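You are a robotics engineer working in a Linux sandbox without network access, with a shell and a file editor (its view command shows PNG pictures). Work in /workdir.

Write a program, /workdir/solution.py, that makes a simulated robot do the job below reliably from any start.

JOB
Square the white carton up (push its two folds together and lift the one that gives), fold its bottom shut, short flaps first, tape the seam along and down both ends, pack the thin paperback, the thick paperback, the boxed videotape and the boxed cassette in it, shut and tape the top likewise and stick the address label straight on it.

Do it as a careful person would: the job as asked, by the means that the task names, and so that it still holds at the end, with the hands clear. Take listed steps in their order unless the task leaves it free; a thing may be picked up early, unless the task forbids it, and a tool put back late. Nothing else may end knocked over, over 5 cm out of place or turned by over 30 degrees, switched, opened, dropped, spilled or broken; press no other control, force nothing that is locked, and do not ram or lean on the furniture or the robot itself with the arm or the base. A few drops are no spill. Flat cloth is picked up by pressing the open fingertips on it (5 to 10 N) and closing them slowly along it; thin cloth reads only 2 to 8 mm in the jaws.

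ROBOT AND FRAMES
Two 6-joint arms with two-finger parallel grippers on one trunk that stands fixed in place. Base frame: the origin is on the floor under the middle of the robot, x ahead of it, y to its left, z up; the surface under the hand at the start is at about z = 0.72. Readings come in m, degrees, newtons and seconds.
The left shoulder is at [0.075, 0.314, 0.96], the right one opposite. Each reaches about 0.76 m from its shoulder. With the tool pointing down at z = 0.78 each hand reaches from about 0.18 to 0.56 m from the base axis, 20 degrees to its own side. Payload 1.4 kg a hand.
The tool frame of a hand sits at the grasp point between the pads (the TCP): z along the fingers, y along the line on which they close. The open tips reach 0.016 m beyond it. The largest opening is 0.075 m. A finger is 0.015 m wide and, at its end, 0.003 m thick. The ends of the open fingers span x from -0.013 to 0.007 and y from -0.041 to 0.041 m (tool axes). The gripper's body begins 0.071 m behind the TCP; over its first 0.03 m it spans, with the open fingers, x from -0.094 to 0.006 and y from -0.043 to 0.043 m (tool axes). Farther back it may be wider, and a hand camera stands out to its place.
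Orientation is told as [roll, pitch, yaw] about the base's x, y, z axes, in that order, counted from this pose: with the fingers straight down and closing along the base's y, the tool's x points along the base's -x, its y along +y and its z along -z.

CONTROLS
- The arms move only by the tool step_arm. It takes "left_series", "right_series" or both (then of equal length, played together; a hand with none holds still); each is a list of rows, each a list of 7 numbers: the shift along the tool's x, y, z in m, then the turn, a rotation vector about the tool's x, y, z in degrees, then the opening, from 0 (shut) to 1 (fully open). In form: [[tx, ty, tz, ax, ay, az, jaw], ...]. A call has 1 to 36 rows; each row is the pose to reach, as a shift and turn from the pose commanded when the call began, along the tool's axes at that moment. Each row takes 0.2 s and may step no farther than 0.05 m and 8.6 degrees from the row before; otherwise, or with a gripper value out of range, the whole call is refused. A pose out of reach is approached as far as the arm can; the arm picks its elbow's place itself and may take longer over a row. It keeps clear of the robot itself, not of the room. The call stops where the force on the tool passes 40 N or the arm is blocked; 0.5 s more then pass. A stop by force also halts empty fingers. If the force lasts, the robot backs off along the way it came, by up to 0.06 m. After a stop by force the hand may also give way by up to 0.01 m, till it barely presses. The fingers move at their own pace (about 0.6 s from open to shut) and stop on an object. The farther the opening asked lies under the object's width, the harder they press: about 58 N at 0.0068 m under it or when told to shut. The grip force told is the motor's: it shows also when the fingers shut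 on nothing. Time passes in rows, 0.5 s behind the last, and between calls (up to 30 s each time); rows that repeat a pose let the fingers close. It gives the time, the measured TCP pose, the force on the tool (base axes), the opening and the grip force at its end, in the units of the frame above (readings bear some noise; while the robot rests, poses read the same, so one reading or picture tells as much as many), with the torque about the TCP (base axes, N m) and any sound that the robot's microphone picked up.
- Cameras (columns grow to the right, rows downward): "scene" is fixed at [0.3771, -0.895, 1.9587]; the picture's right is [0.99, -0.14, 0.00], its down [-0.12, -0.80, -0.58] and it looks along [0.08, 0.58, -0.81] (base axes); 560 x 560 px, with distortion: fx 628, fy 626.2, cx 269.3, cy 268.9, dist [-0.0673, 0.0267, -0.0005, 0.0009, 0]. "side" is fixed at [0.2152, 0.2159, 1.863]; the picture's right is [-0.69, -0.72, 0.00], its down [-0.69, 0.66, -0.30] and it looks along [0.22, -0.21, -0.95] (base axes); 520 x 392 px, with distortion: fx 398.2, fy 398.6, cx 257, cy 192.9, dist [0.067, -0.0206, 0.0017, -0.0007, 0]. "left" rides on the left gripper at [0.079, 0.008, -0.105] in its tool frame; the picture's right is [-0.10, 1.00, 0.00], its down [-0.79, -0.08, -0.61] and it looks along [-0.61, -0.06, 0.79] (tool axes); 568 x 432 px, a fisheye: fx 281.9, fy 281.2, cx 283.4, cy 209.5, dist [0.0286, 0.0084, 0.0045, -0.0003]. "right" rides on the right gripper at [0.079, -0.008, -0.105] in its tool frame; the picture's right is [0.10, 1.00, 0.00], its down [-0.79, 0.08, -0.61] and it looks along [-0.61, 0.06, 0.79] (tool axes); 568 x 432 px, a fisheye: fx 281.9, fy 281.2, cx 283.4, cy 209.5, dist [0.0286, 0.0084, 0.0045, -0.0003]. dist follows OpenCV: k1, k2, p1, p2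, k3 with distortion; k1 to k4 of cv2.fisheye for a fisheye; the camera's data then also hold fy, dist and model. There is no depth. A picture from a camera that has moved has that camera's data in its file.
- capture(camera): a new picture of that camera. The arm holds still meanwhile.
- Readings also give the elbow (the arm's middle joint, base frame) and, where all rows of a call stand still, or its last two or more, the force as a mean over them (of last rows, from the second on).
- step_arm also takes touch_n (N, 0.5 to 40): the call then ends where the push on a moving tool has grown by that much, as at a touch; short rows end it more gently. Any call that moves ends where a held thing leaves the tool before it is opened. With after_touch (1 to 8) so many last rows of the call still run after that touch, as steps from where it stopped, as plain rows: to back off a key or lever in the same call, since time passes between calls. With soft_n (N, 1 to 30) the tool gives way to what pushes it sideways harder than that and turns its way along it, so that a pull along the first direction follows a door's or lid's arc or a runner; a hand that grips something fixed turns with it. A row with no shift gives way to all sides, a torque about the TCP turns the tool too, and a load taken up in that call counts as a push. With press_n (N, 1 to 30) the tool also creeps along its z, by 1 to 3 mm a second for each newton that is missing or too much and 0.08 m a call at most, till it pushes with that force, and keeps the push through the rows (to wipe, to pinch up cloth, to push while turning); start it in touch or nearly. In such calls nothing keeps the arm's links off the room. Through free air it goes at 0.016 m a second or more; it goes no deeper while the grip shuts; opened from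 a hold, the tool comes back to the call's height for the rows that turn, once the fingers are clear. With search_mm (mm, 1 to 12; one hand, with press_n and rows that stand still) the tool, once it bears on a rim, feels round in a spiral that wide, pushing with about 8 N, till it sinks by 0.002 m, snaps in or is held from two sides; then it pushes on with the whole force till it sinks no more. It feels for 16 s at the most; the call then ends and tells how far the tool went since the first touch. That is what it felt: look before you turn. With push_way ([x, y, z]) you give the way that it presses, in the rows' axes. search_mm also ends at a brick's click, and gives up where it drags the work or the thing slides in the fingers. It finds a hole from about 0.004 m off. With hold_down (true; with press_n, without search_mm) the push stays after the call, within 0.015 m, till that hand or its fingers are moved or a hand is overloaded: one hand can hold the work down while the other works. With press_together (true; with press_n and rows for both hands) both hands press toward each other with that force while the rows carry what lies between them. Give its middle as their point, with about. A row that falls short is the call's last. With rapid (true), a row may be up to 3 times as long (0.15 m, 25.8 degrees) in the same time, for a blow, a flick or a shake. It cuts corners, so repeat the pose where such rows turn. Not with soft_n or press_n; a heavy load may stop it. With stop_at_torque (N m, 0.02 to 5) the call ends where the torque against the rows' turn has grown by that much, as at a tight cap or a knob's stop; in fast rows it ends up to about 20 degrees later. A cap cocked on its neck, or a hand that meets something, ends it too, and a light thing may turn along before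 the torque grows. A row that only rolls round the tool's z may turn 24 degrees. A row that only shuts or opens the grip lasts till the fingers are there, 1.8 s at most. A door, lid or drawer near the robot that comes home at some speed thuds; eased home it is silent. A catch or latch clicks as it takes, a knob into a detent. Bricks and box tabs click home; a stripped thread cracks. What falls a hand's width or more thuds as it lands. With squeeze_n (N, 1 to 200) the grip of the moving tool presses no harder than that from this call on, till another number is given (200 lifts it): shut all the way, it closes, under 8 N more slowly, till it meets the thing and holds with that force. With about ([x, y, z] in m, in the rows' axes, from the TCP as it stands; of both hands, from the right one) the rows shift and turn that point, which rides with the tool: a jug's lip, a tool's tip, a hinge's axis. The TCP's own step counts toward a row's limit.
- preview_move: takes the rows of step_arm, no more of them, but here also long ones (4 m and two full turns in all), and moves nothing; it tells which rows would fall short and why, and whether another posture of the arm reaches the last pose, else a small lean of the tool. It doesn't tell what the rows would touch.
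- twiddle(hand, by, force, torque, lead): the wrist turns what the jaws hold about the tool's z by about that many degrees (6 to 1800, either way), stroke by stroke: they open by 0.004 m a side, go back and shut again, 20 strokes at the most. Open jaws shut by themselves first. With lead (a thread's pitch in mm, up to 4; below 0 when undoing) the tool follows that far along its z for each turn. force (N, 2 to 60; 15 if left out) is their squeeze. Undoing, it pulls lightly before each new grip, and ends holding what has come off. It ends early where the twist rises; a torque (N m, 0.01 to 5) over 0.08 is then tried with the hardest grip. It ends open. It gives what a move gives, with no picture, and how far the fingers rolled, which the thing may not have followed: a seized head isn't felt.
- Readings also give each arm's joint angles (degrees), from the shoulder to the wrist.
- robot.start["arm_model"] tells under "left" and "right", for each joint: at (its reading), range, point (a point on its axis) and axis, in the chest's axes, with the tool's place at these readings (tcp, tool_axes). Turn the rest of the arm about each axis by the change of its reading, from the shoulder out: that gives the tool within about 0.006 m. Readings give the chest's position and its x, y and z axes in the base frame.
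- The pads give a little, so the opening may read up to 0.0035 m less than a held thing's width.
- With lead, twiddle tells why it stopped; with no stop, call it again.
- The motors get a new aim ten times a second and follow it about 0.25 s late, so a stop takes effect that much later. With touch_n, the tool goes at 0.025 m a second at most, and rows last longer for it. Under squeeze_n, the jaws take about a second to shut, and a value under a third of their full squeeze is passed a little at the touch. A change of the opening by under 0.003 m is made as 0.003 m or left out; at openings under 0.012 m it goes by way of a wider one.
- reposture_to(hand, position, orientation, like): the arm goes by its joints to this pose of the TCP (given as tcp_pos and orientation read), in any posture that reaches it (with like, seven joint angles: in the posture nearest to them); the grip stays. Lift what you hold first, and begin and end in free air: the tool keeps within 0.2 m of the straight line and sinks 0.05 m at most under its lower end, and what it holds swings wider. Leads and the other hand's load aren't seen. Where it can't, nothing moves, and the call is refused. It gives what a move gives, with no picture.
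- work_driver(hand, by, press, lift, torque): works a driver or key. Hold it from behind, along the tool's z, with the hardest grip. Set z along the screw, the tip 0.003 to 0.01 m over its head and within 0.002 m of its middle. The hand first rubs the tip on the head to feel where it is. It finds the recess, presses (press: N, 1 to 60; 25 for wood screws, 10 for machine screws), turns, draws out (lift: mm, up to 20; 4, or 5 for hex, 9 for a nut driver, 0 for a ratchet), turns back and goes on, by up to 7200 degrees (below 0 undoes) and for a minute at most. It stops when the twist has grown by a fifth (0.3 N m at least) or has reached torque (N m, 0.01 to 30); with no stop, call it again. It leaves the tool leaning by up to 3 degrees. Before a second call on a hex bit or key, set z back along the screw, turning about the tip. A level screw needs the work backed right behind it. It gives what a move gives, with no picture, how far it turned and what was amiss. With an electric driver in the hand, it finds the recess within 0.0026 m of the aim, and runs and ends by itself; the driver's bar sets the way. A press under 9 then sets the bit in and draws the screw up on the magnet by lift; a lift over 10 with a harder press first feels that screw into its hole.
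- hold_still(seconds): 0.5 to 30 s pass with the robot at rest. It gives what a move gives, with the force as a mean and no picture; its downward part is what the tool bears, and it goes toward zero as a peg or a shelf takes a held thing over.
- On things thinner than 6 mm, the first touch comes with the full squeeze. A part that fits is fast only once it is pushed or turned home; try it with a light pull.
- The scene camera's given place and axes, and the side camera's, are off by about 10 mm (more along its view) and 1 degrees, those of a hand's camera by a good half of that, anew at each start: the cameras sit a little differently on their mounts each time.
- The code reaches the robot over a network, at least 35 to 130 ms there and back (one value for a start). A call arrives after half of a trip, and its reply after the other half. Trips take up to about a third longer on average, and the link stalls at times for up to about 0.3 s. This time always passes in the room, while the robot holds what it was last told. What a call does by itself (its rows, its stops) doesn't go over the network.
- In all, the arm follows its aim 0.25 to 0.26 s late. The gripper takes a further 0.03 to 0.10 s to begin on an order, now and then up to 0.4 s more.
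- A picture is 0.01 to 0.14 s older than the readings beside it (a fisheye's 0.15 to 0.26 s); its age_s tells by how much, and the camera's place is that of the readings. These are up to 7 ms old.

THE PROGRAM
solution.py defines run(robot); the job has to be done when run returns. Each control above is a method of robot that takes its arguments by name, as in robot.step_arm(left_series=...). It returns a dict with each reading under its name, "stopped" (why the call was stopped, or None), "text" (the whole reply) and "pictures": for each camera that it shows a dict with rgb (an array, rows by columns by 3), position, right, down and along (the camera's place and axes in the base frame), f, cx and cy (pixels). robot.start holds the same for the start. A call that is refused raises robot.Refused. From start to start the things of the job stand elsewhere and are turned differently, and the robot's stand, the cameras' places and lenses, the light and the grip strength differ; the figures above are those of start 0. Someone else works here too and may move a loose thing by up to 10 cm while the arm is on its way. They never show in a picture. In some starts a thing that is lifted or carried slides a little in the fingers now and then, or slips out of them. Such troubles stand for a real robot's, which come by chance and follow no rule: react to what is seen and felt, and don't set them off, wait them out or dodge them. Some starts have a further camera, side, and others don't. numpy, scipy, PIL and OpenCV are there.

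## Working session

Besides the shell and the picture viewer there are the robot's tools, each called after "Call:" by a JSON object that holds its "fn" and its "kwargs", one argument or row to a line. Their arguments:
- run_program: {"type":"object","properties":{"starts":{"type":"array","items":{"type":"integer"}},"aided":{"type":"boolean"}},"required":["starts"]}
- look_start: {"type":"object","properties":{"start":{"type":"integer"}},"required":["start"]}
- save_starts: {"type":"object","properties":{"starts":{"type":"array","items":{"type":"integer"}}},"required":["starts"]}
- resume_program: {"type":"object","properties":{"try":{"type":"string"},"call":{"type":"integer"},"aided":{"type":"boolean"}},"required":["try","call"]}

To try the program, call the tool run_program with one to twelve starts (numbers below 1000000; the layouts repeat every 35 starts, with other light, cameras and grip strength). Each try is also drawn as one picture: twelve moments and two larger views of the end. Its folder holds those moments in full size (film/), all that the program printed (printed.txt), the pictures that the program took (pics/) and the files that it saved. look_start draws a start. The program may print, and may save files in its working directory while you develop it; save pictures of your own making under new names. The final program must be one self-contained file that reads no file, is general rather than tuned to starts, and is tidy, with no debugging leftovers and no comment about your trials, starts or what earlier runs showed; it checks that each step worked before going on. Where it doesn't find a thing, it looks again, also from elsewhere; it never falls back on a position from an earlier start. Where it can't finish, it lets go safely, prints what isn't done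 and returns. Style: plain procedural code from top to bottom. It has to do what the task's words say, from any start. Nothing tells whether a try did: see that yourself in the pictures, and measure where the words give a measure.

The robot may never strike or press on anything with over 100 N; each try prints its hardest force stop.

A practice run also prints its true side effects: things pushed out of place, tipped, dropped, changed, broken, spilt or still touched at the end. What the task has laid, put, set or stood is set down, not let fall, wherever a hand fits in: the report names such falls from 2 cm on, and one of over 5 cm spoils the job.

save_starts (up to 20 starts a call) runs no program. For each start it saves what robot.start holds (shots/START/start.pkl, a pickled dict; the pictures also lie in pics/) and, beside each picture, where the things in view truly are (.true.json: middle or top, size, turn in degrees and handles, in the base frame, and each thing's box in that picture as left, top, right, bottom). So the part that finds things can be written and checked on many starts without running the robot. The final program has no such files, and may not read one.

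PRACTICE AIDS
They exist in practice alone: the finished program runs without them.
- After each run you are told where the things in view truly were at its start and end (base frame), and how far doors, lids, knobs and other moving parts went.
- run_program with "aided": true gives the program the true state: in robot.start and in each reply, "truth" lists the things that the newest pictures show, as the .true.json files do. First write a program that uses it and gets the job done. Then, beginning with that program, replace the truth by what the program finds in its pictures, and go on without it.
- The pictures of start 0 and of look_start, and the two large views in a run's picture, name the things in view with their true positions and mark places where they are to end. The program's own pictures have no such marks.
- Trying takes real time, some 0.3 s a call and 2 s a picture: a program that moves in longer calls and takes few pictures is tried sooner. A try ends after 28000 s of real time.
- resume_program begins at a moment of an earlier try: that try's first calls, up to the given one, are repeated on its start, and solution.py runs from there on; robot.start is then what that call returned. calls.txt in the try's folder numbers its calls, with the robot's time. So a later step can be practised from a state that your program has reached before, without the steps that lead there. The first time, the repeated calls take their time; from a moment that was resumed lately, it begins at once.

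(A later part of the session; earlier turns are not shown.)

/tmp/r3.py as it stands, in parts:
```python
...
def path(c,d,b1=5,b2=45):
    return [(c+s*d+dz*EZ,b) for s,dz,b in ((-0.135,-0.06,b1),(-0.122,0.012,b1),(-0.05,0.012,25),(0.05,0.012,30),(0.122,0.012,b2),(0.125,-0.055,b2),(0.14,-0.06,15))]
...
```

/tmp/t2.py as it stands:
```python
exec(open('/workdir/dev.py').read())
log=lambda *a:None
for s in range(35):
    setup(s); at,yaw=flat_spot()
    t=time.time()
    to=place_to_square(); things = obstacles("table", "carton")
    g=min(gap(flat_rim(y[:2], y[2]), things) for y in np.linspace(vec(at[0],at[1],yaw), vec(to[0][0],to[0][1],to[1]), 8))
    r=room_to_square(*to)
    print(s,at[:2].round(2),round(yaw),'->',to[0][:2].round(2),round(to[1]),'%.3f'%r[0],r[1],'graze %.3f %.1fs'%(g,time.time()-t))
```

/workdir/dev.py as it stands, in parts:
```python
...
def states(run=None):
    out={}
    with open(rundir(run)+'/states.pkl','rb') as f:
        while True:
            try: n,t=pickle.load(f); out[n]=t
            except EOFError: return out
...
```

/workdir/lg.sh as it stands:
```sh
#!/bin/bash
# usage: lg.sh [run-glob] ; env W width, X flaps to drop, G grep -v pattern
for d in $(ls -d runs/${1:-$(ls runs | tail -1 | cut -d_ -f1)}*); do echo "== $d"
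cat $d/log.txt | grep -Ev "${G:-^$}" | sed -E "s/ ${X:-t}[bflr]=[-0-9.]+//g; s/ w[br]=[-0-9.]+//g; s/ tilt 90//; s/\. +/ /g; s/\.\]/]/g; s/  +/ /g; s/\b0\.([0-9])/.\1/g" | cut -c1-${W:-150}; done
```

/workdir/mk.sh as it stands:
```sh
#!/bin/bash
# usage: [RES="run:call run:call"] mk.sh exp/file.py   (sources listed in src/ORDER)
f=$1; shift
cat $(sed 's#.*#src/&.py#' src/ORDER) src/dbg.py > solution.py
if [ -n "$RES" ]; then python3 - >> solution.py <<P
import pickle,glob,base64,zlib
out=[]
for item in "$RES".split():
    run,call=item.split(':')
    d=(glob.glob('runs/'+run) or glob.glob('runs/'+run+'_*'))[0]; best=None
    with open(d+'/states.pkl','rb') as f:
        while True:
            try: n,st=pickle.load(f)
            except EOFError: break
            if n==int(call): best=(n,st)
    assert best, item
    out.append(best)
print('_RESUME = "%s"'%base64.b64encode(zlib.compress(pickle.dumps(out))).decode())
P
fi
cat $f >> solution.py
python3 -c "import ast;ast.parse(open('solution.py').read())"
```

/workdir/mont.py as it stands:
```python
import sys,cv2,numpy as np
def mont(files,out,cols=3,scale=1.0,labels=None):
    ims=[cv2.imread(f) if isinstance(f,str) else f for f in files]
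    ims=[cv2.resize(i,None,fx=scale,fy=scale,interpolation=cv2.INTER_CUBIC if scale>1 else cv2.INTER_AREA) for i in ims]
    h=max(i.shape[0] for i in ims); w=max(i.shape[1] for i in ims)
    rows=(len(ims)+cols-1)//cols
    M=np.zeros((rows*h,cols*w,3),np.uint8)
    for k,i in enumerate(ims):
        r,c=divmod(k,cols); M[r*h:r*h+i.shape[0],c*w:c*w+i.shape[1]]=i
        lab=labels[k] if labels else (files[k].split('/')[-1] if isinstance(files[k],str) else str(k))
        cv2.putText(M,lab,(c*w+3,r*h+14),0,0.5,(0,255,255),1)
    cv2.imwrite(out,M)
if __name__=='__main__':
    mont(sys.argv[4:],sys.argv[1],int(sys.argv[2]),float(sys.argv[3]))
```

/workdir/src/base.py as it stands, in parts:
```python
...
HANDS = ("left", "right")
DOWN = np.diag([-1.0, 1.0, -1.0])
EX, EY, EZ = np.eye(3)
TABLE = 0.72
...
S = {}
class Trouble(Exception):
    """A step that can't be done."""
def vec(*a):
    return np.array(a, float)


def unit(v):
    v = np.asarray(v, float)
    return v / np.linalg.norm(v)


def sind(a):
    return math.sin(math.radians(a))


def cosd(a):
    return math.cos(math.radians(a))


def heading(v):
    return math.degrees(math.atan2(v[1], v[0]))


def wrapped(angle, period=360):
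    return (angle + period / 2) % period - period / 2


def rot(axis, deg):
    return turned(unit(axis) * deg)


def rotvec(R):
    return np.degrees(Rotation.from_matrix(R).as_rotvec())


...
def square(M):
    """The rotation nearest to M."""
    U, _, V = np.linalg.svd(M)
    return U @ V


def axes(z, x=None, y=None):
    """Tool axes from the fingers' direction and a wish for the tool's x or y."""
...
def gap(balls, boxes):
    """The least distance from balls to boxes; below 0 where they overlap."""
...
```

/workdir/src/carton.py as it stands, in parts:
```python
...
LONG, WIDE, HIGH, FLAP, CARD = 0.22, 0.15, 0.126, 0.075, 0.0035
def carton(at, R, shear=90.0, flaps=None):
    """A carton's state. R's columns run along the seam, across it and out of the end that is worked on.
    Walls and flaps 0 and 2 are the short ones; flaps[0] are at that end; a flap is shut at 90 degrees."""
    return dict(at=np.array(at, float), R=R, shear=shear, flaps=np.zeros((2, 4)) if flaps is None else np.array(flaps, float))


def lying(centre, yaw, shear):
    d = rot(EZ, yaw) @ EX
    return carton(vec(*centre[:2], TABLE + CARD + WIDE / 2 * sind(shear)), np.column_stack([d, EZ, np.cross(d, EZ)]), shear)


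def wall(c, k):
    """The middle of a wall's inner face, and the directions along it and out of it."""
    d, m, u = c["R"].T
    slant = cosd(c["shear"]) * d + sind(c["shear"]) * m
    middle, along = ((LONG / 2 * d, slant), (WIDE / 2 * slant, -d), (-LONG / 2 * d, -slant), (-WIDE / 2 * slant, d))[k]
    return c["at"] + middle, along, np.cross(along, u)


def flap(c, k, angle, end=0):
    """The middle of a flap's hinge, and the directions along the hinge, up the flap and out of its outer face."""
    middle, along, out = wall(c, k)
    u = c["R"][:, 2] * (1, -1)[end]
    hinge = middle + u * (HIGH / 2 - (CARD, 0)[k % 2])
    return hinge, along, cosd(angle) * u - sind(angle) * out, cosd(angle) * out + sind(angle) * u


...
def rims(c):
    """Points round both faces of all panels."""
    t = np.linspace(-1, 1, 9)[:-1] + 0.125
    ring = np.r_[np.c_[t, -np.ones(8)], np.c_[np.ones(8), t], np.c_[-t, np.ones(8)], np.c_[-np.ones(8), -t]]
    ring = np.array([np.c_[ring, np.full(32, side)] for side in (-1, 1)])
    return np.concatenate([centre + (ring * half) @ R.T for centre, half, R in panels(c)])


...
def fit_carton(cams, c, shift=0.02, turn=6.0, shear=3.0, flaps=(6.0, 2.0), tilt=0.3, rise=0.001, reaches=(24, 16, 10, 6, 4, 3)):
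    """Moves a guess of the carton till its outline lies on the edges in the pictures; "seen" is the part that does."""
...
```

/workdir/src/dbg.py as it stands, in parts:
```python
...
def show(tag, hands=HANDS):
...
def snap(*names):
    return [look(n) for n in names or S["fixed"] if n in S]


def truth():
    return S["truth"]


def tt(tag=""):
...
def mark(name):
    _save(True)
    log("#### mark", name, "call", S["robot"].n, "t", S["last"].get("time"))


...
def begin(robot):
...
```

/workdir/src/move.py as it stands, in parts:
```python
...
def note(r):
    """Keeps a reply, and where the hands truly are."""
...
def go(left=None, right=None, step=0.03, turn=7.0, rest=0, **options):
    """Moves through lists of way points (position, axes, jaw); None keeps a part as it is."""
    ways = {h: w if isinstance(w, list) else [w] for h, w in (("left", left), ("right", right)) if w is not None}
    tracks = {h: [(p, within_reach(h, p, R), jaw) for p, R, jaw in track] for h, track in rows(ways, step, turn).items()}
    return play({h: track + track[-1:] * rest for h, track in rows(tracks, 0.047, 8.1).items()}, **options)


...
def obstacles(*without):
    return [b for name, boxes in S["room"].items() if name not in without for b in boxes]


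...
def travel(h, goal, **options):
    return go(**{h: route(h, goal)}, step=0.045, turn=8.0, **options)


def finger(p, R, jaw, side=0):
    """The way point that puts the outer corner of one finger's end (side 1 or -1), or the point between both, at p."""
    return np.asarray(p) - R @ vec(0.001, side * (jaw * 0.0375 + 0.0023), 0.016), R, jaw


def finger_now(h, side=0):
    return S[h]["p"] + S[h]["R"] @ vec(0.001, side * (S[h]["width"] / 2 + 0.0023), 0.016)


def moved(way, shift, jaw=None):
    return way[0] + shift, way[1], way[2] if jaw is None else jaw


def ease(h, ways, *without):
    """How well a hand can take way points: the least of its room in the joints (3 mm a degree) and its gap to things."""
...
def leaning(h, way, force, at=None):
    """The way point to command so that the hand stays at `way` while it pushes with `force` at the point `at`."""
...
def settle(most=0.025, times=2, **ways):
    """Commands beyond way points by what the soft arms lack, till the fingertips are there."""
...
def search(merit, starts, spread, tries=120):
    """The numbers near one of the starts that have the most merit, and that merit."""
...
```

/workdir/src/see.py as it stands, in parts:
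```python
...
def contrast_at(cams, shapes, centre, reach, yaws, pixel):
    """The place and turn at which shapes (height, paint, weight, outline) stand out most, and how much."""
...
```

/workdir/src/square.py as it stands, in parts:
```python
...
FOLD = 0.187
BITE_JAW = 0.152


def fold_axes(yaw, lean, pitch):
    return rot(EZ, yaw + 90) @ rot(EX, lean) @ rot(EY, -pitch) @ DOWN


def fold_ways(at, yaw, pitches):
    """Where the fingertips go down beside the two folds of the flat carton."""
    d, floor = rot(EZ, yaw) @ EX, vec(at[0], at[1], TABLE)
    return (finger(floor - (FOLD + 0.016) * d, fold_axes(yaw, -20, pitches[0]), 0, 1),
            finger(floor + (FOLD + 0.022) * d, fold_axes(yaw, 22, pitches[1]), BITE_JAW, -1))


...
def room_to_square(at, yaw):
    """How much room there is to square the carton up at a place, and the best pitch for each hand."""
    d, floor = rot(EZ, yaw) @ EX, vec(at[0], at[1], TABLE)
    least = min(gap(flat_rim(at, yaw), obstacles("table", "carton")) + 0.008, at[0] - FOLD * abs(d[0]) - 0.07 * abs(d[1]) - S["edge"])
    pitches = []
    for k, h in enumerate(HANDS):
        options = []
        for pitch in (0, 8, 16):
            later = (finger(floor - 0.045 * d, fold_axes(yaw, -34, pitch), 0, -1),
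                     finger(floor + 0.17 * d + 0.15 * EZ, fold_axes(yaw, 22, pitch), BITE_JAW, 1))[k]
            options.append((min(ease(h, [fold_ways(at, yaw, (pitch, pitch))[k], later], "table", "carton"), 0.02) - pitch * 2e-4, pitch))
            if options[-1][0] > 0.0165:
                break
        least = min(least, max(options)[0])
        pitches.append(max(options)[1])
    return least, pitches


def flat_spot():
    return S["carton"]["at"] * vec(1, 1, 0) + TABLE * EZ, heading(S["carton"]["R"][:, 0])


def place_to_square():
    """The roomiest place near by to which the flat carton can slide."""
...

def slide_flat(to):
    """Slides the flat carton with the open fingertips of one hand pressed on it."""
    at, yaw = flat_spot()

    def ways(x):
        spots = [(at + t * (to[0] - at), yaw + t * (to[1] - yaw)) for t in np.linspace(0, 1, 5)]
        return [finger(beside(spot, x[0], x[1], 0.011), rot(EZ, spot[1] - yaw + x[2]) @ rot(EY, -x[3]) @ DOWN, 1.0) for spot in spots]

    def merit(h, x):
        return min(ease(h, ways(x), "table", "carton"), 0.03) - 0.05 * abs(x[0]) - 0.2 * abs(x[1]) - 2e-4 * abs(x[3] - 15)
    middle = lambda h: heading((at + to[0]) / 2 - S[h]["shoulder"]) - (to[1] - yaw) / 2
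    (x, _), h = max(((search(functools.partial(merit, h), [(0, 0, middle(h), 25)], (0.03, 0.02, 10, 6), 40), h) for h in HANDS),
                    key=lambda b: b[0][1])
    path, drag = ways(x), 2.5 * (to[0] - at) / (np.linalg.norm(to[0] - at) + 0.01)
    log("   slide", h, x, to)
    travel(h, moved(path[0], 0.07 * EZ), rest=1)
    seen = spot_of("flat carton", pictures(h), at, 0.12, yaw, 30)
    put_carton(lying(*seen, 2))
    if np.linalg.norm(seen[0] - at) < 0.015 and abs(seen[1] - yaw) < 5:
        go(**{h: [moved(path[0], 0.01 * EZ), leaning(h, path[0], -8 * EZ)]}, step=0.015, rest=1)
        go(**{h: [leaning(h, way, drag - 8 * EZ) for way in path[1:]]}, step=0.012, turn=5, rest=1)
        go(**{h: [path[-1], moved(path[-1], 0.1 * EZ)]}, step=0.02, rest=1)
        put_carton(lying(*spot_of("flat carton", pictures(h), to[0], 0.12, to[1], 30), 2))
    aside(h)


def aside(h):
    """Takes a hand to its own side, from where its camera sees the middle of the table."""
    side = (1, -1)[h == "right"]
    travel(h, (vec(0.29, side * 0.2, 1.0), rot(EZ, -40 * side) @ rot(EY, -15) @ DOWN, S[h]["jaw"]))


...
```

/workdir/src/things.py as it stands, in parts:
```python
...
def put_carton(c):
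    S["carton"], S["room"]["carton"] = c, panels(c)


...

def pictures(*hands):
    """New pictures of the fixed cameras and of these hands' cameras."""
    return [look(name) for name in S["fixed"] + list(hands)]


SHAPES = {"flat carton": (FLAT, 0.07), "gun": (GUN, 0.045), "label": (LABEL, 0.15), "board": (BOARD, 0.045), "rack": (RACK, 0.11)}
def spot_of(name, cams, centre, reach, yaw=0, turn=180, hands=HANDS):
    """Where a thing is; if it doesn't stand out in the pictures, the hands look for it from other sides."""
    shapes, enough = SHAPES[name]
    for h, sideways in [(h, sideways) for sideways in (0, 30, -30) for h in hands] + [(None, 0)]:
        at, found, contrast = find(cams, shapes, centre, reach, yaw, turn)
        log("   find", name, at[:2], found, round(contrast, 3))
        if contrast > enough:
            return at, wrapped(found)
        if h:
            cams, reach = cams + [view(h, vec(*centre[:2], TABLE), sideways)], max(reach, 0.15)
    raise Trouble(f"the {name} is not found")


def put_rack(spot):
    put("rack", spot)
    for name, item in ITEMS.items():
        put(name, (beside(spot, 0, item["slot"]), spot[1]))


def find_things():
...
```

View /workdir/v/a.png

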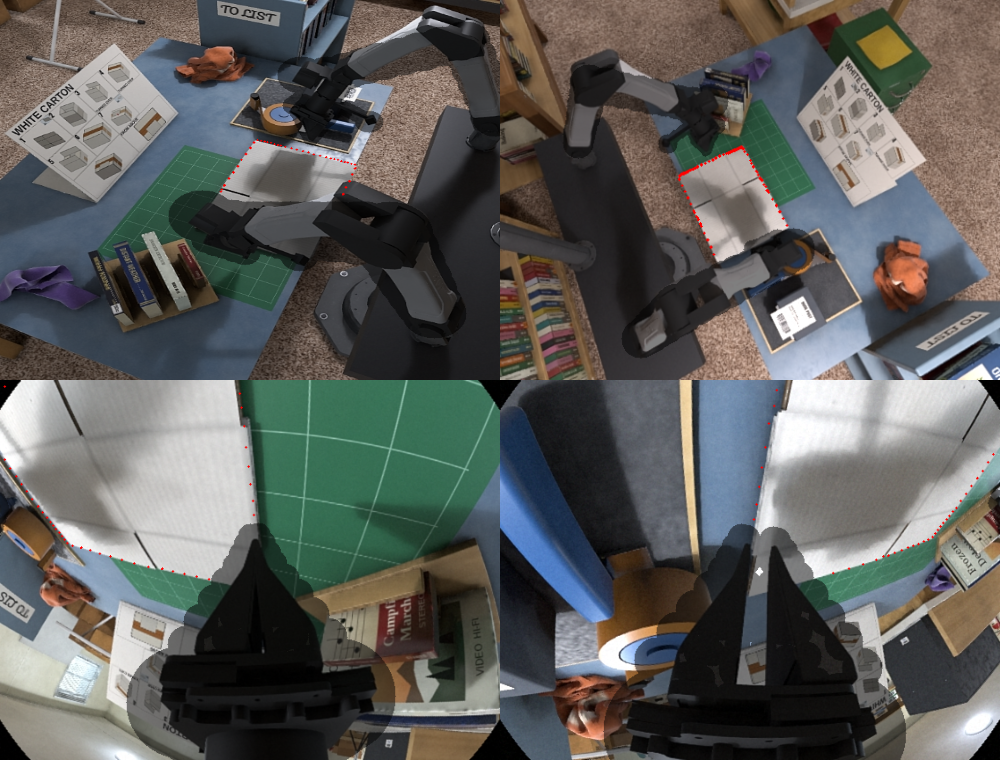

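```bash
cd /workdir; python3 - <<'E'
p='src/square.py'; s=open(p).read()
a=s.index('def slide_flat'); 
s=s[:a]+'''def aside(*hands):
    """Takes hands to their own sides, from where their cameras see the middle of the table."""
    for h in hands:
        side = (1, -1)[h == "right"]
        travel(h, (vec(0.3, side * 0.2, 1.0), rot(EZ, -40 * side) @ rot(EY, -30) @ DOWN, S[h]["jaw"]))


def flat_has_moved():
    at, yaw = flat_spot()
    seen = spot_of("flat carton", pictures(*HANDS), at, 0.12, yaw, 30)
    if np.linalg.norm(seen[0] - at) < 0.012 and abs(wrapped(seen[1] - yaw)) < 5:
        return False
    find_flat(*seen)
    return True


def find_flat(at, yaw):
    aside(*HANDS)
    put_carton(lying(*spot_of("flat carton", pictures(*HANDS), at, 0.15, yaw, 60), 2))


def slide_flat(to):
    """Drags the flat carton toward a place with a fingertip of each hand pressed on it."""
    at, yaw = flat_spot()
    part = min(1.0, 55 / (abs(to[1] - yaw) + 1e-6))
    to, turn = at + part * (to[0] - at), part * (to[1] - yaw)
    paths = {}
    for h, side in zip(HANDS, (1, -1)):
        def ways(x):
            return [finger(at + t * (to - at) + rot(EZ, (t - 0.5) * turn) @ vec(x[0], side * x[1], 0.01),
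                           rot(EZ, heading(at + side * 0.1 * EY - S[h]["shoulder"])) @ rot(EY, -x[2]) @ DOWN, 0.0) for t in np.linspace(0, 1, 5)]
        paths[h] = ways(max(((0, y, tilt) for tilt in (15, 25, 35) for y in (0.1, 0.085)),
                            key=lambda x: min(ease(h, ways(x), "table", "carton"), 0.02)))
        travel(h, moved(paths[h][0], 0.05 * EZ))
    if flat_has_moved():
        return
    drag = {h: 3 * (path[-1][0] - path[0][0]) / (np.linalg.norm(path[-1][0] - path[0][0]) + 0.003) - 4 * EZ for h, path in paths.items()}
    go(**{h: [moved(path[0], 0.01 * EZ), leaning(h, path[0], -4 * EZ)] for h, path in paths.items()}, step=0.015, rest=1)
    goals = {h: finger_now(h) + path[-1][0] - path[0][0] for h, path in paths.items()}
    go(**{h: [leaning(h, way, drag[h]) for way in path[1:]] for h, path in paths.items()}, step=0.012, rest=1)
    for _ in range(2):
        lack = {h: (goals[h] - finger_now(h)) * vec(1, 1, 0) for h in HANDS}
        log("   lack", lack["left"], lack["right"], S["left"]["force"], S["right"]["force"])
        go(**{h: (S[h]["aim"][0] + np.clip(lack[h], -0.015, 0.015),) for h in HANDS}, step=0.008, rest=1)
    go(**{h: [(S[h]["p"], S[h]["R"]), (S[h]["p"] + 0.05 * EZ,)] for h in HANDS}, step=0.02)
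    log("   slid to", to, yaw + turn)
    find_flat(to, yaw + turn)


def push_folds(at, yaw, pitches, heights):
    """Pushes the folds together and lifts the one that gives till the carton is past square; gives its middle if it opened."""
    d = rot(EZ, yaw) @ EX
    left, right = fold_ways(at, yaw, pitches, heights)
    go(left=[moved(left, 0.015 * EZ), leaning("left", left, -2 * EZ)], right=[moved(right, 0.015 * EZ), leaning("right", right, -3 * EZ)],
       step=0.012, rest=2)
    rising, staying = finger_now("right", 1), finger_now("left", -1)
    show("down"); log("   corner", rising, staying)
    staying = (rising - 0.37 * d) * vec(1, 1, 0) + staying[2] * EZ

    def folds(shear, lift=0.002):
        shift = 0.14 * (1 - cosd(min(shear, 90))) * d
        return staying + shift, rising + shift + WIDE * (cosd(shear) - 1) * d + (WIDE * (sind(shear) - sind(2)) + lift) * EZ

    def left_at(p, force, lean=20):
        return leaning("left", finger(p, fold_axes(yaw, -lean, pitches[0]), left[2], -1), force)

    def right_at(p, force, lean=BITE_LEAN):
        return leaning("right", finger(p, fold_axes(yaw, lean, pitches[1]), right[2], 1), force, p)

    def squeeze(*steps):
        pairs = [(folds(shear, lift), push, np.interp(shear, (25, 92), (20, 34))) for shear, push, lift in steps]
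        go(left=[left_at(a, push * unit(c - a), lean) for (a, c), push, lean in pairs],
           right=[right_at(c, push * unit(a - c)) for (a, c), push, _ in pairs], step=0.02, turn=5)
    span = lambda: np.linalg.norm(finger_now("left", -1) - finger_now("right", 1))
    go(left=left_at(staying, 2 * d - 1.5 * EZ), step=0.008, rest=1)
    go(left=left_at(staying, 10 * d - 2 * EZ), right=right_at(rising, -8 * d - 3 * EZ), step=0.02, turn=5)
    tt("bite"); log("   span", span(), finger_now("left", -1), finger_now("right", 1))
    for push in (12, 16, 20, 24):
        squeeze((2, push, 0.02), (2, push, 0.02)); tt(push)
    squeeze((8, 26, 0.012), (15, 22, 0.005), (25, 15, 0.002), (40, 10, 0.002))
    tt("40"); log("   span", span(), finger_now("left", -1), finger_now("right", 1))
    if not 0.325 < span() < 0.362:
        squeeze((20, 10, 0), (2, 8, 0), (2, 0, 0))
        go(left=[moved(left, 0.01 * EZ), moved(left, 0.06 * EZ)], right=[moved(right, 0.01 * EZ), moved(right, 0.06 * EZ)])
        return None
    squeeze(*[(shear, 8, 0.002) for shear in (50, 60, 70, 80, 92)])
    tt("92"); log("   span", span(), finger_now("left", -1), finger_now("right", 1))
    a, c = folds(92)
    go(left=left_at(a, 0 * d, 34), right=right_at(c, -4 * d - 10 * EZ), step=0.01)
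    go(left=[left_at(a - 0.03 * d + 0.02 * EZ, 0 * d, 30), left_at(a - 0.06 * d + 0.21 * EZ, 0 * d)])
    go(right=[right_at(folds(shear)[1], -4 * sind(shear) * d - 10 * EZ, 22 - (shear - 90) * 0.2) for shear in range(100, 141, 10)], step=0.02)
    tt("140")
    note(S["robot"].hold_still(seconds=10))
    go(right=[right_at(folds(shear)[1], 0 * d, 12) for shear in range(135, 70, -10)], step=0.02)
    go(right=moved(S["right"]["aim"] + (None,), 0.02 * d + 0.06 * EZ))
    tt("free")
    return staying + 0.25 * d


def square_up():
    slides = 0
    for heights in BITES:
        for _ in range(7):
            at, yaw = flat_spot()
            room, pitches = room_to_square(at, yaw)
            log("   room", room, at, yaw)
            if room < 0.008 - 0.002 * slides:
                to = place_to_square()
                if room_to_square(*to)[0] > room + 0.003:
                    slide_flat(to)
                    slides += 1
                    continue
            mark("placed")
            for h, way in zip(HANDS, fold_ways(at, yaw, pitches, heights)):
                travel(h, moved(way, 0.05 * EZ))
            if not flat_has_moved():
                break
        centre = push_folds(*flat_spot(), pitches, heights)
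        if centre is not None:
            aside(*HANDS)
            c = fit_carton(pictures(*HANDS), lying(centre, yaw, 88), shear=15)
            log("   fit", c["at"], heading(c["R"][:, 0]), c["shear"], c["seen"]); tt("after")
            if c["seen"] > 0.7 and abs(c["shear"] - 90) < 20:
                return put_carton(c)
        find_flat(at, yaw)
    raise Trouble("the carton is not squared up")
'''
s=s.replace('''BITE_JAW = 0.152
''','''BITE_LEAN = 25
BITES = [(0.0034, 0.0084), (0.0026, 0.0074), (0.004, 0.0094), (0.0034, 0.0084)]
''').replace('''def fold_ways(at, yaw, pitches):
    """Where the fingertips go down beside the two folds of the flat carton."""
    d, floor = rot(EZ, yaw) @ EX, vec(at[0], at[1], TABLE)
    return (finger(floor - (FOLD + 0.016) * d, fold_axes(yaw, -20, pitches[0]), 0, 1),
            finger(floor + (FOLD + 0.022) * d, fold_axes(yaw, 22, pitches[1]), BITE_JAW, -1))
''','''def fold_ways(at, yaw, pitches, heights=BITES[0]):
    """Each hand leans one fingertip on the table beside its fold, which puts the other at the height of the crease."""
    d, floor, ways = rot(EZ, yaw) @ EX, vec(at[0], at[1], TABLE), []
    for side, lean, pitch, height in zip((-1, 1), (20, BITE_LEAN), pitches, heights):
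        across = height / sind(lean)
        ways.append(finger(floor + side * (FOLD + 0.006 + across * cosd(lean)) * d, fold_axes(yaw, side * lean, pitch),
                           (across - 0.0046) / 0.075, -side))
    return ways
''').replace("fold_axes(yaw, 22, pitch), BITE_JAW, 1)","fold_axes(yaw, BITE_LEAN, pitch), 0.2, 1)")
open(p,'w').write(s)
E
cat > exp/f1.py <<'E'


def run(robot):
    robot = begin(robot)
    if "gun" not in S:
        find_things()
        mark("found"); tt("start")
    square_up()
    mark("square")
E
RES="062_start9:29 062_start0:29 062_start34:29" ./mk.sh exp/f1.py; python3 /tmp/t2.py | awk '{printf "%s:%s ", $1, $(NF-5)}'
```

```text
0:0.012 1:0.014 2:0.015 3:0.014 4:0.015 5:0.013 6:0.015 7:0.014 8:0.004 9:0.014 10:-0.000 11:0.014 12:0.015 13:0.013 14:0.014 15:0.007 16:0.014 17:0.014 18:0.014 19:0.014 20:0.007 21:0.014 22:0.000 23:0.014 24:0.014 25:-0.001 26:-0.000 27:0.007 28:0.015 29:0.010 30:0.014 31:0.004 32:0.014 33:0.014 34:0.010 
```

```bash
cd /workdir; sed -i 's/if n==int(call): best=(n,st)/if n==int(call) and not best: best=(n,st)/' mk.sh; sed -i 's/try: n,t=pickle.load(f); out\[n\]=t/try: n,t=pickle.load(f); out.setdefault(n,t)/' dev.py; RES="062_start9:29 062_start0:29 062_start34:29" ./mk.sh exp/f1.py
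```

```text
(no output)
```

Call:
{"fn": "resume_program", "kwargs": {
  "try": "062_start9",
  "call": 29,
  "aided": true
}}

```text
start 9: the program ran to its end; ended at 133 s after 56 calls; force stops 0; side effects: none; picture: runs/063_start9/film.png
truly, at the start (base frame, m): white carton middle [0.495, 0.045, 0.722], turned -90.0 degrees; thin paperback middle [0.639, 0.417, 0.782], turned -132.0 degrees; white carton inside top [0.437, 0.045, 0.798], turned -90.0 degrees; thick paperback middle [0.601, 0.375, 0.783], turned -132.0 degrees; boxed videotape middle [0.561, 0.331, 0.78], turned -132.0 degrees; boxed cassette middle [0.525, 0.292, 0.763], turned -132.0 degrees; address label middle [0.445, -0.448, 0.803], turned -90.0 degrees; white carton back bottom flap middle [0.393, -0.105, 0.731], turned to 0.0 degrees (shut 90.0, open 0.0); white carton front bottom flap middle [0.393, 0.045, 0.722], turned to 0.0 degrees (shut 90.0, open 0.0); white carton left bottom flap middle [0.397, 0.08, 0.728], turned to 0.0 degrees (shut 90.0, open 0.0); white carton back wall middle [0.494, -0.105, 0.731], turned to 178.0 degrees (shut 90.0, open 0.0); white carton left wall middle [0.495, 0.08, 0.728], turned to 2.0 degrees (shut 90.0, open 0.0); white carton back top flap middle [0.596, -0.105, 0.731], turned to 0.0 degrees (shut 90.0, open 0.0); white carton front top flap middle [0.596, 0.045, 0.722], turned to 0.0 degrees (shut 90.0, open 0.0); white carton left top flap middle [0.592, 0.08, 0.728], turned to 0.0 degrees (shut 90.0, open 0.0); blue tape gun middle [0.508, -0.306, 0.757], turned 2.0 degrees
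truly, at the end (base frame, m): white carton middle [0.435, -0.051, 0.722], turned -91.0 degrees; thin paperback middle [0.639, 0.417, 0.782], turned -132.0 degrees; thick paperback middle [0.601, 0.375, 0.783], turned -132.0 degrees; boxed videotape middle [0.561, 0.331, 0.78], turned -132.0 degrees; boxed cassette middle [0.525, 0.292, 0.763], turned -132.0 degrees; address label middle [0.445, -0.448, 0.803], turned -90.0 degrees; white carton back bottom flap middle [0.333, -0.052, 0.875], turned to 0.0 degrees (shut 90.0, open 0.0); white carton right bottom flap middle [0.336, -0.163, 0.798], turned to -0.0 degrees (shut 90.0, open 0.0); white carton back wall middle [0.435, -0.054, 0.875], turned to 91.1 degrees (shut 90.0, open 0.0); white carton left bottom flap middle [0.339, 0.061, 0.799], turned to -0.0 degrees (shut 90.0, open 0.0); white carton right wall middle [0.433, -0.164, 0.799], turned to 88.9 degrees (shut 90.0, open 0.0); white carton left wall middle [0.436, 0.06, 0.799], turned to 88.9 degrees (shut 90.0, open 0.0); white carton back top flap middle [0.536, -0.055, 0.875], turned to 0.0 degrees (shut 90.0, open 0.0); white carton right top flap middle [0.531, -0.165, 0.798], turned to -0.0 degrees (shut 90.0, open 0.0); white carton front bottom flap middle [0.333, -0.05, 0.722], turned to 0.1 degrees (shut 90.0, open 0.0); white carton left top flap middle [0.534, 0.058, 0.799], turned to -0.0 degrees (shut 90.0, open 0.0)
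truly, parts that move: white carton back bottom flap turns from 90 (shut) to 0 (open) degrees: 0 at the start, 0 to 0 on the way, 0 at the end; white carton front bottom flap turns from 90 (shut) to 0 (open) degrees: 0 at the start, 0 to 0.1 on the way, 0.1 at the end; white carton left bottom flap turns from 90 (shut) to 0 (open) degrees: 0 at the start, 0 to 0 on the way, -0 at the end; white carton back wall turns from 90 (shut) to 0 (open) degrees: 178 at the start, 45 to 178 on the way, 91.1 at the end; white carton left wall turns from 90 (shut) to 0 (open) degrees: 2 at the start, 2 to 135.1 on the way, 88.9 at the end; white carton back top flap turns from 90 (shut) to 0 (open) degrees: 0 at the start, 0 to 0 on the way, 0 at the end; white carton front top flap turns from 90 (shut) to 0 (open) degrees: 0 at the start, 0 to 0.6 on the way, 0.6 at the end; white carton left top flap turns from 90 (shut) to 0 (open) degrees: 0 at the start, 0 to 0 on the way, -0 at the end
```

```bash
cd /workdir; X='[tb]' ./lg.sh
```

```text
== runs/063_start9
 room -.0205 [ .496 -.022 .72 ] -88.5
 find flat carton [ .497 -.024] -89.0 .239
 lack [-.0132 .0054 -0 ] [-.0086 .0001 -0 ] [ 4.8 -2.7 6.7] [ 6.5 -1.2 5.9]
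 lack [-.0029 .0002 -0 ] [-.0034 -.0052 -0 ] [ 6.3 -3.7 5.7] [5.7 0 6.1]
 slid to [.4284 .0272 .72 ] -88.3222
 find flat carton [.4304 .0262] -89.3222 .184
 room .0131 [.4304 .0262 .72 ] -89.3222
#### mark placed call 46 t 68.7
 find flat carton [.4414 .0212] -88.5722 .118
 find flat carton [.4324 .0262] -88.5722 .241
 room .013 [.4324 .0262 .72 ] -88.5722
#### mark placed call 58 t 84.1
 find flat carton [.4334 .0212] -89.0722 .13
[down] t=94.9 
 l p=[.4194 .2304 .7381] err=[-2 -0 4] rerr=[-0 1 -0] F=[-5.4 1.1 6.5] w=.0059 q=[ 2 38 119 7 72 9]
 r p=[ .4283 -.1844 .7376] err=[-3 2 3] rerr=[1 1 0] F=[-3.7 -.7 6.7] w=.0149 q=[ 7 41 113 7 68 13]
 corner [ .4311 -.169 .7273] [.4229 .2202 .7251]
 T bite t=97.8: C[.431, .085, .722] yaw -89.0 tilt 0; wl=2
 span .3727 [.4213 .2023 .7255] [ .4304 -.1703 .7261]
 T 12 t=98.9: C[.43, .085, .727] yaw -89.0 tilt 3; wl=2
 T 16 t=99.9: C[.431, .084, .722] yaw -90.0 tilt 0; wl=9.1
 T 20 t=100.9: C[.431, .084, .722] yaw -89.0 tilt 0; wl=9.3
 T 24 t=101.9: C[.431, .084, .722] yaw -90.0 tilt 0; wl=9.4
 T 40 t=103.7: C[.433, .055, .722] yaw -88.0 tilt 0; wl=41.1
 span .3512 [.4199 .1754 .7237] [ .4373 -.1619 .8199]
 T 92 t=105.8: C[.429, -.071, .732] yaw -93.0 tilt 4; wl=105.5
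 span .2362 [.427 .0491 .7376] [ .4261 -.1424 .8758]
 T 140 t=112.2: C[.434, -.052, .722] yaw -91.0 tilt 0; wl=135.1
 T free t=126.9: C[.435, -.051, .722] yaw -91.0 tilt 0; wl=88.9
 fit [ .4392 -.0473 .7971] -89.7736 89.3084 .852
 T after t=132.2: C[.435, -.051, .722] yaw -91.0 tilt 0; wl=88.9
#### mark square call 85 t 132.2
```

```bash
cd /workdir; python3 - <<'E'
p='src/square.py'; s=open(p).read()
s=s.replace('''def flat_has_moved():
    at, yaw = flat_spot()
    seen = spot_of("flat carton", pictures(*HANDS), at, 0.12, yaw, 30)
    if np.linalg.norm(seen[0] - at) < 0.012 and abs(wrapped(seen[1] - yaw)) < 5:
        return False
    find_flat(*seen)
    return True
''','''def flat_has_moved():
    if not has_moved("flat carton", flat_spot(), pictures(*HANDS)):
        return False
    find_flat(*flat_spot())
    return True
''').replace('''    for push in (12, 16, 20, 24):
        squeeze((2, push, 0.02), (2, push, 0.02)); tt(push)
    squeeze((8, 26, 0.012), (15, 22, 0.005), (25, 15, 0.002), (40, 10, 0.002))''','''    squeeze(*[(2, push, 0.02) for push in (12, 14, 17, 20, 23)], (8, 25, 0.012), (15, 21, 0.005), (25, 14, 0.002), (40, 10, 0.002))''')
s=s.replace('''    show("down"); log("   corner", rising, staying)\n''','').replace('''    tt("bite"); log("   span", span(), finger_now("left", -1), finger_now("right", 1))\n''','')
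s=s.replace('''    tt("92"); log("   span", span(), finger_now("left", -1), finger_now("right", 1))\n''','').replace('''    tt("140")\n''','').replace('''    tt("free")\n''','')
s=s.replace('''        log("   lack", lack["left"], lack["right"], S["left"]["force"], S["right"]["force"])\n''','')
s=s.replace('''log("   span", span(), finger_now("left", -1), finger_now("right", 1))''','log("   span", span())')
a=s.index('def aside'); b=s.index('def flat_has_moved'); aside=s[a:b]; s=s[:a]+s[b:]
open(p,'w').write(s)
p='src/things.py'; s=open(p).read()
s=s.replace('''def put_rack(''','''def has_moved(name, spot, cams):
    """Whether a thing stands out much better somewhere else than where it was."""
    here = contrast_at(cams, SHAPES[name][0], spot[0], 0.008, spot[1] + vec(-3, 0, 3), 0.004)[2]
    return contrast_at(cams, SHAPES[name][0], spot[0], 0.12, spot[1] + np.arange(-30, 31, 3), 0.004)[2] > 1.25 * here


def put_rack(''').replace('def pictures(',aside+'def pictures(')
s=s.replace('''        log("   find", name, at[:2], found, round(contrast, 3))
''','''        log("   find", name, at[:2].round(3), round(found, 1), round(contrast, 2))
''')
open(p,'w').write(s)
p='src/dbg.py'; s=open(p).read()
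s+='''

def align():
    """the rigid 2-D map from the true frame to mine"""
    T = truth()
    if "address label" not in T:
        return
    a = [T["address label"]["centre"], T["blue tape gun"]["handles"][0], (vec(*T["thin paperback"]["centre"]) + T["boxed cassette"]["centre"]) / 2]
    a, b = np.array(a)[:, :2], np.array([S["label"][0], S["gun"][0], S["rack"][0]])[:, :2]
    R = square((b - b.mean(0)).T @ (a - a.mean(0)))
    S["frame"] = (R, b.mean(0) - R @ a.mean(0))


def mine(p):
    R, t = S.get("frame", (np.eye(2), 0))
    return np.r_[R @ np.array(p[:2]) + t, p[2]]


def check(tag, hands=()):
    """the standing carton's estimate against the truth"""
    c, T = S["carton"], truth()
    out = f"   [{tag}] t={S['last'].get('time')} n={S['robot'].n} at {np.round(c['at'] * 1000)} az {heading(c['R'][:, 0]):.1f} sh {c['shear']:.0f} fl {np.round(c['flaps'][0])} seen {c.get('seen', 0):.2f}"
    t = T.get("white carton")
    if t and t["fresh"]:
        R, _ = S.get("frame", (np.eye(2), 0))
        w = mine(t["centre"]); k = 1 if (w - c["at"]) @ c["R"][:, 1] > 0 else 3
        mid, _, o = wall(c, k)
        out += f" | err {np.round(1000 * (mid + o * CARD / 2 - w) @ c['R'])} {wrapped(heading(c['R'][:, 0]) - t['yaw'] - heading(R[:, 0]), 180):.1f} tilt {t['tilt']}"
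    end = "top" if S.get("packed") else "bottom"
    out += " | " + " ".join(f"{n.split()[2][0]}{t['now']:.0f}" for n, t in sorted(T.items()) if t["fresh"] and (end + " flap" in n or "left wall" in n))
    log(out)
    for h in hands:
        top = c["at"] + HIGH / 2 * c["R"][:, 2]
        log("       ", h[0], "tip", np.round(1000 * (finger_now(h) - top) @ c["R"]), "err", np.round(1000 * (S[h]["p"] - S[h]["aim"][0]) @ c["R"]),
            "rerr", np.round(rotvec(S[h]["R"] @ S[h]["aim"][1].T) @ c["R"]), "F", np.round(S[h]["force"] @ c["R"]), "w", S[h]["width"])
'''
open(p,'w').write(s)
E
cat > src/stand.py <<'E'


# ---------------------------------------------------------------- standing the carton up

def facing(c):
    """The same standing carton, with its seam told as running toward the near left."""
    if c["R"][:, 0] @ vec(-1, 1, 0) > 0:
        return c
    return dict(c, R=c["R"] * vec(-1, -1, 1), flaps=np.roll(c["flaps"], 2, 1))


def upright(x, y, azimuth, like):
    """A carton like the given one, standing on the end that is not worked on."""
    below = FLAP if like["flaps"][1].max() < 45 else CARD
    return carton(vec(x, y, TABLE + below + HIGH / 2), rot(EZ, azimuth), like["shear"], like["flaps"])


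def carton_balls(c):
    return np.c_[rims(c).reshape(-1, 3)[::3], np.zeros(256)]


def work_spot(c):
    """The carton standing where both hands can work on it."""
    things = obstacles("table", "carton")

    def merit(x):
        return min(gap(carton_balls(upright(*x, c)), things), 0.025) - np.abs(x - (0.445, -0.015, 138)) @ (0.3, 0.2, 0.002)
    return upright(*search(merit, [(0.445, -0.015, 138)], (0.01, 0.015, 2), 40)[0], c)


def watch(*hands, flaps=None, **freedom):
    """Finds the carton anew near where it was."""
    c = S["carton"]
    if flaps is not None:
        c["flaps"][0] = flaps
    put_carton(fit_carton(pictures(*hands), c, **freedom))
    return S["carton"]


def stand_up():
    """Takes the lying carton by its upper long flap and stands it on its far end."""
    c = S["carton"]
    goal = work_spot(c)
    yaw, reach = heading(c["R"][:, 0]), TABLE + HIGH / 2 - goal["at"][2] - HIGH
    turn = wrapped(heading(-goal["R"][:, 0]) - yaw)

    def posed(s, lift, bend):
        R = rot(EZ, turn * s * s) @ rot(c["R"][:, 0], -90 * s) @ c["R"]
        at = c["at"] + (goal["at"] - c["at"]) * s * (2 - s)
        at[2] = TABLE + lift - R[2] @ vec(0, -WIDE / 2 - CARD, reach)
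        return carton(at, R, c["shear"], c["flaps"] + np.array([[0, -bend * (1 - s), 0, 0], [0] * 4]))

    def grip(x, s, lift=0.004, jaw=0.0):
        now = posed(s, lift, x[2])
        hinge, along, up, out = flap(now, 1, now["flaps"][0, 1])
        return hinge + 0.045 * up + x[0] * along + out * CARD / 2, axes(-cosd(x[1]) * up - sind(x[1]) * along, y=out), jaw

    def before(x, back):
        p, R, _ = grip(x, 0)
        return p - 0.018 * R[:, 1] - back * R[:, 2], R, 1.0

    def merit(x):
        ways = [before(x, 0.07)] + [grip(x, s) for s in (0, 0.3, 0.6, 1)]
        return min(ease("left", ways, "carton"), 0.025) - np.abs(x - (0.03, 40, 28)) @ (0.1, 2e-4, 4e-4)
    x, room = search(merit, [(0.03, 40, 28)], (0.015, 8, 4), 40)
    log("   stand", x, room, goal["at"], heading(goal["R"][:, 0]), min(gap(carton_balls(posed(s, 0.004, 0)), obstacles("table", "carton")) for s in np.linspace(0, 1, 9)))
    travel("left", before(x, 0.08))
    go(left=before(x, 0), step=0.015, rest=1)
    p, R, _ = grip(x, 0)
    go(left=[(p - share * 0.018 * R[:, 1], R, jaw) for share, jaw in ((0.6, 0.6), (0.3, 0.3), (0, 0.1), (0, 0))], rest=2, squeeze_n=200)
    log("   width", S["left"]["width"])
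    go(left=[grip(x, s) for s in np.linspace(0, 1, 9)[1:]] + [grip(x, 1, 0)], step=0.02, rest=2)
    p, R, _ = grip(x, 1, 0)
    go(left=[(p, R, 0.2), (p, R, 0.4), (p, R, 0.4), (p - 0.08 * R[:, 2],)], step=0.02)
    put_carton(goal)
    aside("left")
    watch(*HANDS, shear=6)
    check("stood")
E
cat > src/fold.py <<'E'


# ---------------------------------------------------------------- folding an end shut

def rim_at(d=0.0, m=0.0, z=0.0):
    """A point told from the middle of the carton's upper rim, along and across the seam."""
    c = S["carton"]
    return c["at"] + c["R"] @ vec(d, m, HIGH / 2 + z)


def on_flap(k, angle, up_by, off=0.0, clear=0.0):
    hinge, along, up, out = flap(S["carton"], k, angle)
    return hinge + up_by * up + (off if k in (0, 3) else -off) * along + (CARD + clear) * out


def pinch(k, angle, lean, off, up_by, jaw):
    """The way point at which the fingers straddle a flap, leaning in its plane toward the robot."""
    _, along, up, out = flap(S["carton"], k, angle)
    along = along if k in (0, 3) else -along
    return on_flap(k, angle, up_by, off, -CARD / 2), axes(-cosd(lean) * up - sind(lean) * along, x=cosd(lean) * along - sind(lean) * up), jaw


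def tilted(yaw, along, across):
    """Tool axes that lean along and across the seam."""
    R = S["carton"]["R"]
    return axes(-R @ vec(math.tan(math.radians(along)), math.tan(math.radians(across)), 1), x=R @ rot(EZ, yaw) @ EX)


def short_pinch(k, angle, up_by=0.068, jaw=0.0):
    return pinch(k, angle, 27, -0.002, up_by, jaw)


def long_pinch(k, angle, jaw=0.0, off=0.096):
    return pinch(k, angle, 70, off, 0.06, jaw)


def crease_short(k):
    """The right hand bends a short flap in till it stays aslant, and keeps hold of it."""
    angle = S["carton"]["flaps"][0, k]
    travel("right", short_pinch(k, angle, 0.125, 0.6))
    go(right=short_pinch(k, angle, jaw=0.6), step=0.02, rest=1)
    go(right=short_pinch(k, angle), rest=2, squeeze_n=40)
    check("pinched", ["right"])
    go(right=[short_pinch(k, a) for a in (10, 20, 30, 40, 50) if a > angle], rest=10)
    check("50", ["right"])
    go(right=[short_pinch(k, a) for a in (37, 24)], rest=1)
    S["carton"]["flaps"][0, k] = 24


def fold_short_flaps(depth):
    """Ends with the right hand's open fingertips holding both short flaps down by this depth."""
    crease_short(0)
    go(right=[short_pinch(0, 24, jaw=0.3), short_pinch(0, 24, jaw=0.6), short_pinch(0, 24, 0.125, 0.6)])
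    watch("left"); check("creased 0")
    crease_short(2)
    watch("left"); check("creased 2")

    def push(angle, force, clear=0.0):
        way = finger(on_flap(0, angle, np.interp(angle, (30, 60, 100), (0.06, 0.056, 0.048)), 0, clear),
                     tilted(0, np.interp(angle, (30, 95), (42, 55)), 0), 0)
        return leaning("left", way, -force * flap(S["carton"], 0, angle)[3])

    def bear(force):
        return leaning("left", finger(on_flap(0, 106, 0.044), tilted(0, 74, 0), 0), -force * EZ, rim_at(0.105))
    travel("left", push(20, 0, 0.025))
    go(left=[push(*step) for step in ((25, 0), (40, 2), (55, 3.5), (70, 4.5), (85, 5.5), (100, 6))] + [bear(6), moved(bear(13), -0.004 * EZ)], step=0.012)
    watch(flaps=(100, 0, 24, 0)); check("bear", ["left"])

    def press(angle, lean, force, off=0.0, jaw=0.6):
        R, out = short_pinch(2, lean)[1], flap(S["carton"], 2, angle)[3]
        return leaning("right", finger(on_flap(2, angle, 0.056, off, 0.0023), R, jaw, np.sign(R[:, 1] @ flap(S["carton"], 2, lean)[3])), -force * out)
    go(right=[press(26, 24, 0, 0, jaw) for jaw in (0.2, 0.4, 0.6)] + [press(*step) for step in (
        (40, 24, 2), (55, 20, 3.5), (70, 14, 5, 0.005), (85, 7, 5, 0.01), (100, 0, 5, 0.012), (120, 0, 5, 0.012))], step=0.012, rest=15)
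    watch(flaps=(100, 0, 110, 0)); check("pressed", ["right"])
    go(right=[plug(-0.006, 0.6, -0.035), plug(-0.006, 0.8, -0.018), plug(-0.006, 1, -0.003)], step=0.008)
    watch(); check("slid", ["right"])
    settle(right=plug(-0.006))
    go(right=moved(S["right"]["aim"] + (1,), (0.006 - depth) * EZ))
    go(left=[moved(bear(0), 0.02 * EZ), finger(rim_at(0.1, 0, 0.04), tilted(0, 55, 0), 0), finger(rim_at(0.16, 0, 0.05), tilted(0, 55, 0), 0)])
    watch(); check("plugged", ["right"])


def plug(z, jaw=1.0, d=0.0, m=0.018):
    return finger(rim_at(d, m, z), tilted(90, 0, 22), jaw)


def fold_long_flaps():
    """Creases both long flaps over the short ones, and ends with the left hand holding them shut."""
    for k in (3, 1):
        angle = S["carton"]["flaps"][0, k]
        go(left=[long_pinch(k, angle, 0.5, 0.165), long_pinch(k, angle, 0.5)], rest=1)
        go(left=long_pinch(k, angle), rest=2, squeeze_n=200)
        check("pinched", ["left"])
        go(left=[long_pinch(k, a) for a in (10, 20, 30, 40, 54) if a > angle])
        check("54", ["left"])
        if k == 3:
            go(right=[plug(0), plug(0.03, 0.5, 0, 0.024), plug(0.1, 0, 0, 0.048)])
            aside("right")
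        go(left=[long_pinch(k, a) for a in (62, 72, 82)])
        note(S["robot"].hold_still(seconds=15))
        snap(); check("82", ["left"])
        go(left=[long_pinch(k, a) for a in (70, 58, 47)] + [long_pinch(k, 47, 0.4)] * 2 + [long_pinch(k, 47, 0.4, 0.17)])
        watch("right", flaps=(88, 47 * (k == 1), 88, 47)); check("creased")
    mark("creased")

    def both(angle, force, above=0.0, d=0.075):
        jaw = min(1.0, (0.0768 - 0.053 * sind(angle)) / 0.04)
        return leaning("left", finger(rim_at(d, 0, 0.053 * cosd(angle) + 0.003 + above), tilted(0, 60, 0), jaw), -force * EZ)
    go(left=[both(44, 0, 0.035, 0.145), both(44, 0, 0.03)])
    go(left=[both(*step) for step in ((44, 0), (55, 4), (66, 9), (78, 14), (90, 18))], step=0.012)
    watch("right", flaps=(90, 88, 90, 88)); check("held", ["left"])
E
printf 'stand\nfold\n' >> src/ORDER
cat > exp/f1.py <<'E'


def run(robot):
    robot = begin(robot)
    stages = [("found", find_things), ("square", square_up), ("stood", stand_up), ("short", lambda: fold_short_flaps(0.024)), ("long", fold_long_flaps)]
    done = S.setdefault("done", [])
    if not done and "gun" in S:
        done += ["found"] + ["square"] * (S["carton"]["shear"] > 45)
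    if "gun" in S and "frame" not in S:
        align()
    for name, stage in stages:
        if name not in done:
            stage()
            done.append(name)
            if name == "found":
                align()
            mark(name)
E
RES="063_start9:85" ./mk.sh exp/f1.py; grep -c . runs/063_start9/calls.txt; tail -2 runs/063_start9/calls.txt | cut -c1-150
```

```text
85
84 132.7 s capture
85 132.8 s capture
```

```bash
cd /workdir; sed -i 's/TABLE + HIGH \/ 2 - goal\["at"\]\[2\] - HIGH$/TABLE - goal["at"][2]/' src/stand.py; RES="063_start9:85" ./mk.sh exp/f1.py
```

```text
(no output)
```

Call:
{"fn": "resume_program", "kwargs": {
  "try": "063_start9",
  "call": 85,
  "aided": true
}}

```text
start 9: the program crashed; ended at 133 s after 0 calls; force stops 0; side effects: none; picture: runs/064_start9/film.png
truly, at the start (base frame, m): white carton middle [0.495, 0.045, 0.722], turned -90.0 degrees; thin paperback middle [0.639, 0.417, 0.782], turned -132.0 degrees; white carton inside top [0.437, 0.045, 0.798], turned -90.0 degrees; thick paperback middle [0.601, 0.375, 0.783], turned -132.0 degrees; boxed videotape middle [0.561, 0.331, 0.78], turned -132.0 degrees; boxed cassette middle [0.525, 0.292, 0.763], turned -132.0 degrees; address label middle [0.445, -0.448, 0.803], turned -90.0 degrees; white carton back bottom flap middle [0.393, -0.105, 0.731], turned to 0.0 degrees (shut 90.0, open 0.0); white carton front bottom flap middle [0.393, 0.045, 0.722], turned to 0.0 degrees (shut 90.0, open 0.0); white carton left bottom flap middle [0.397, 0.08, 0.728], turned to 0.0 degrees (shut 90.0, open 0.0); white carton back wall middle [0.494, -0.105, 0.731], turned to 178.0 degrees (shut 90.0, open 0.0); white carton left wall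 middle [0.495, 0.08, 0.728], turned to 2.0 degrees (shut 90.0, open 0.0); white carton back top flap middle [0.596, -0.105, 0.731], turned to 0.0 degrees (shut 90.0, open 0.0); white carton front top flap middle [0.596, 0.045, 0.722], turned to 0.0 degrees (shut 90.0, open 0.0); white carton left top flap middle [0.592, 0.08, 0.728], turned to 0.0 degrees (shut 90.0, open 0.0); blue tape gun middle [0.508, -0.306, 0.757], turned 2.0 degrees
truly, at the end (base frame, m): white carton middle [0.435, -0.051, 0.722], turned -91.0 degrees; thin paperback middle [0.639, 0.417, 0.782], turned -132.0 degrees; white carton inside top [0.378, -0.05, 0.798], turned -91.0 degrees; thick paperback middle [0.601, 0.375, 0.783], turned -132.0 degrees; boxed videotape middle [0.561, 0.331, 0.78], turned -132.0 degrees; boxed cassette middle [0.525, 0.292, 0.763], turned -132.0 degrees; address label middle [0.445, -0.448, 0.803], turned -90.0 degrees; white carton back bottom flap middle [0.333, -0.052, 0.875], turned to 0.0 degrees (shut 90.0, open 0.0); white carton right bottom flap middle [0.336, -0.163, 0.798], turned to -0.0 degrees (shut 90.0, open 0.0); white carton back wall middle [0.435, -0.054, 0.875], turned to 91.1 degrees (shut 90.0, open 0.0); white carton left bottom flap middle [0.339, 0.061, 0.799], turned to -0.0 degrees (shut 90.0, open 0.0); white carton right wall middle [0.433, -0.164, 0.799], turned to 88.9 degrees (shut 90.0, open 0.0); white carton left wall middle [0.436, 0.06, 0.799], turned to 88.9 degrees (shut 90.0, open 0.0); white carton back top flap middle [0.536, -0.055, 0.875], turned to 0.0 degrees (shut 90.0, open 0.0); white carton right top flap middle [0.531, -0.165, 0.798], turned to -0.0 degrees (shut 90.0, open 0.0); white carton front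 bottom flap middle [0.333, -0.05, 0.722], turned to 0.1 degrees (shut 90.0, open 0.0)
truly, parts that move: white carton back bottom flap turns from 90 (shut) to 0 (open) degrees: 0 at the start, 0 to 0 on the way, 0 at the end; white carton front bottom flap turns from 90 (shut) to 0 (open) degrees: 0 at the start, 0 to 0.1 on the way, 0.1 at the end; white carton left bottom flap turns from 90 (shut) to 0 (open) degrees: 0 at the start, 0 to 0 on the way, -0 at the end; white carton back wall turns from 90 (shut) to 0 (open) degrees: 178 at the start, 45 to 178 on the way, 91.1 at the end; white carton left wall turns from 90 (shut) to 0 (open) degrees: 2 at the start, 2 to 135.1 on the way, 88.9 at the end; white carton back top flap turns from 90 (shut) to 0 (open) degrees: 0 at the start, 0 to 0 on the way, 0 at the end; white carton front top flap turns from 90 (shut) to 0 (open) degrees: 0 at the start, 0 to 0.6 on the way, 0.6 at the end; white carton left top flap turns from 90 (shut) to 0 (open) degrees: 0 at the start, 0 to 0 on the way, -0 at the end
Traceback (most recent call last):
  File "solution.py", line 1428, in run
    done += ["found"] + ["square"] * (S["carton"]["shear"] > 45)
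                        ~~~~~~~~~~~^~~~~~~~~~~~~~~~~~~~~~~~~~~~~
TypeError: can't multiply sequence by non-int of type 'numpy.bool'
```

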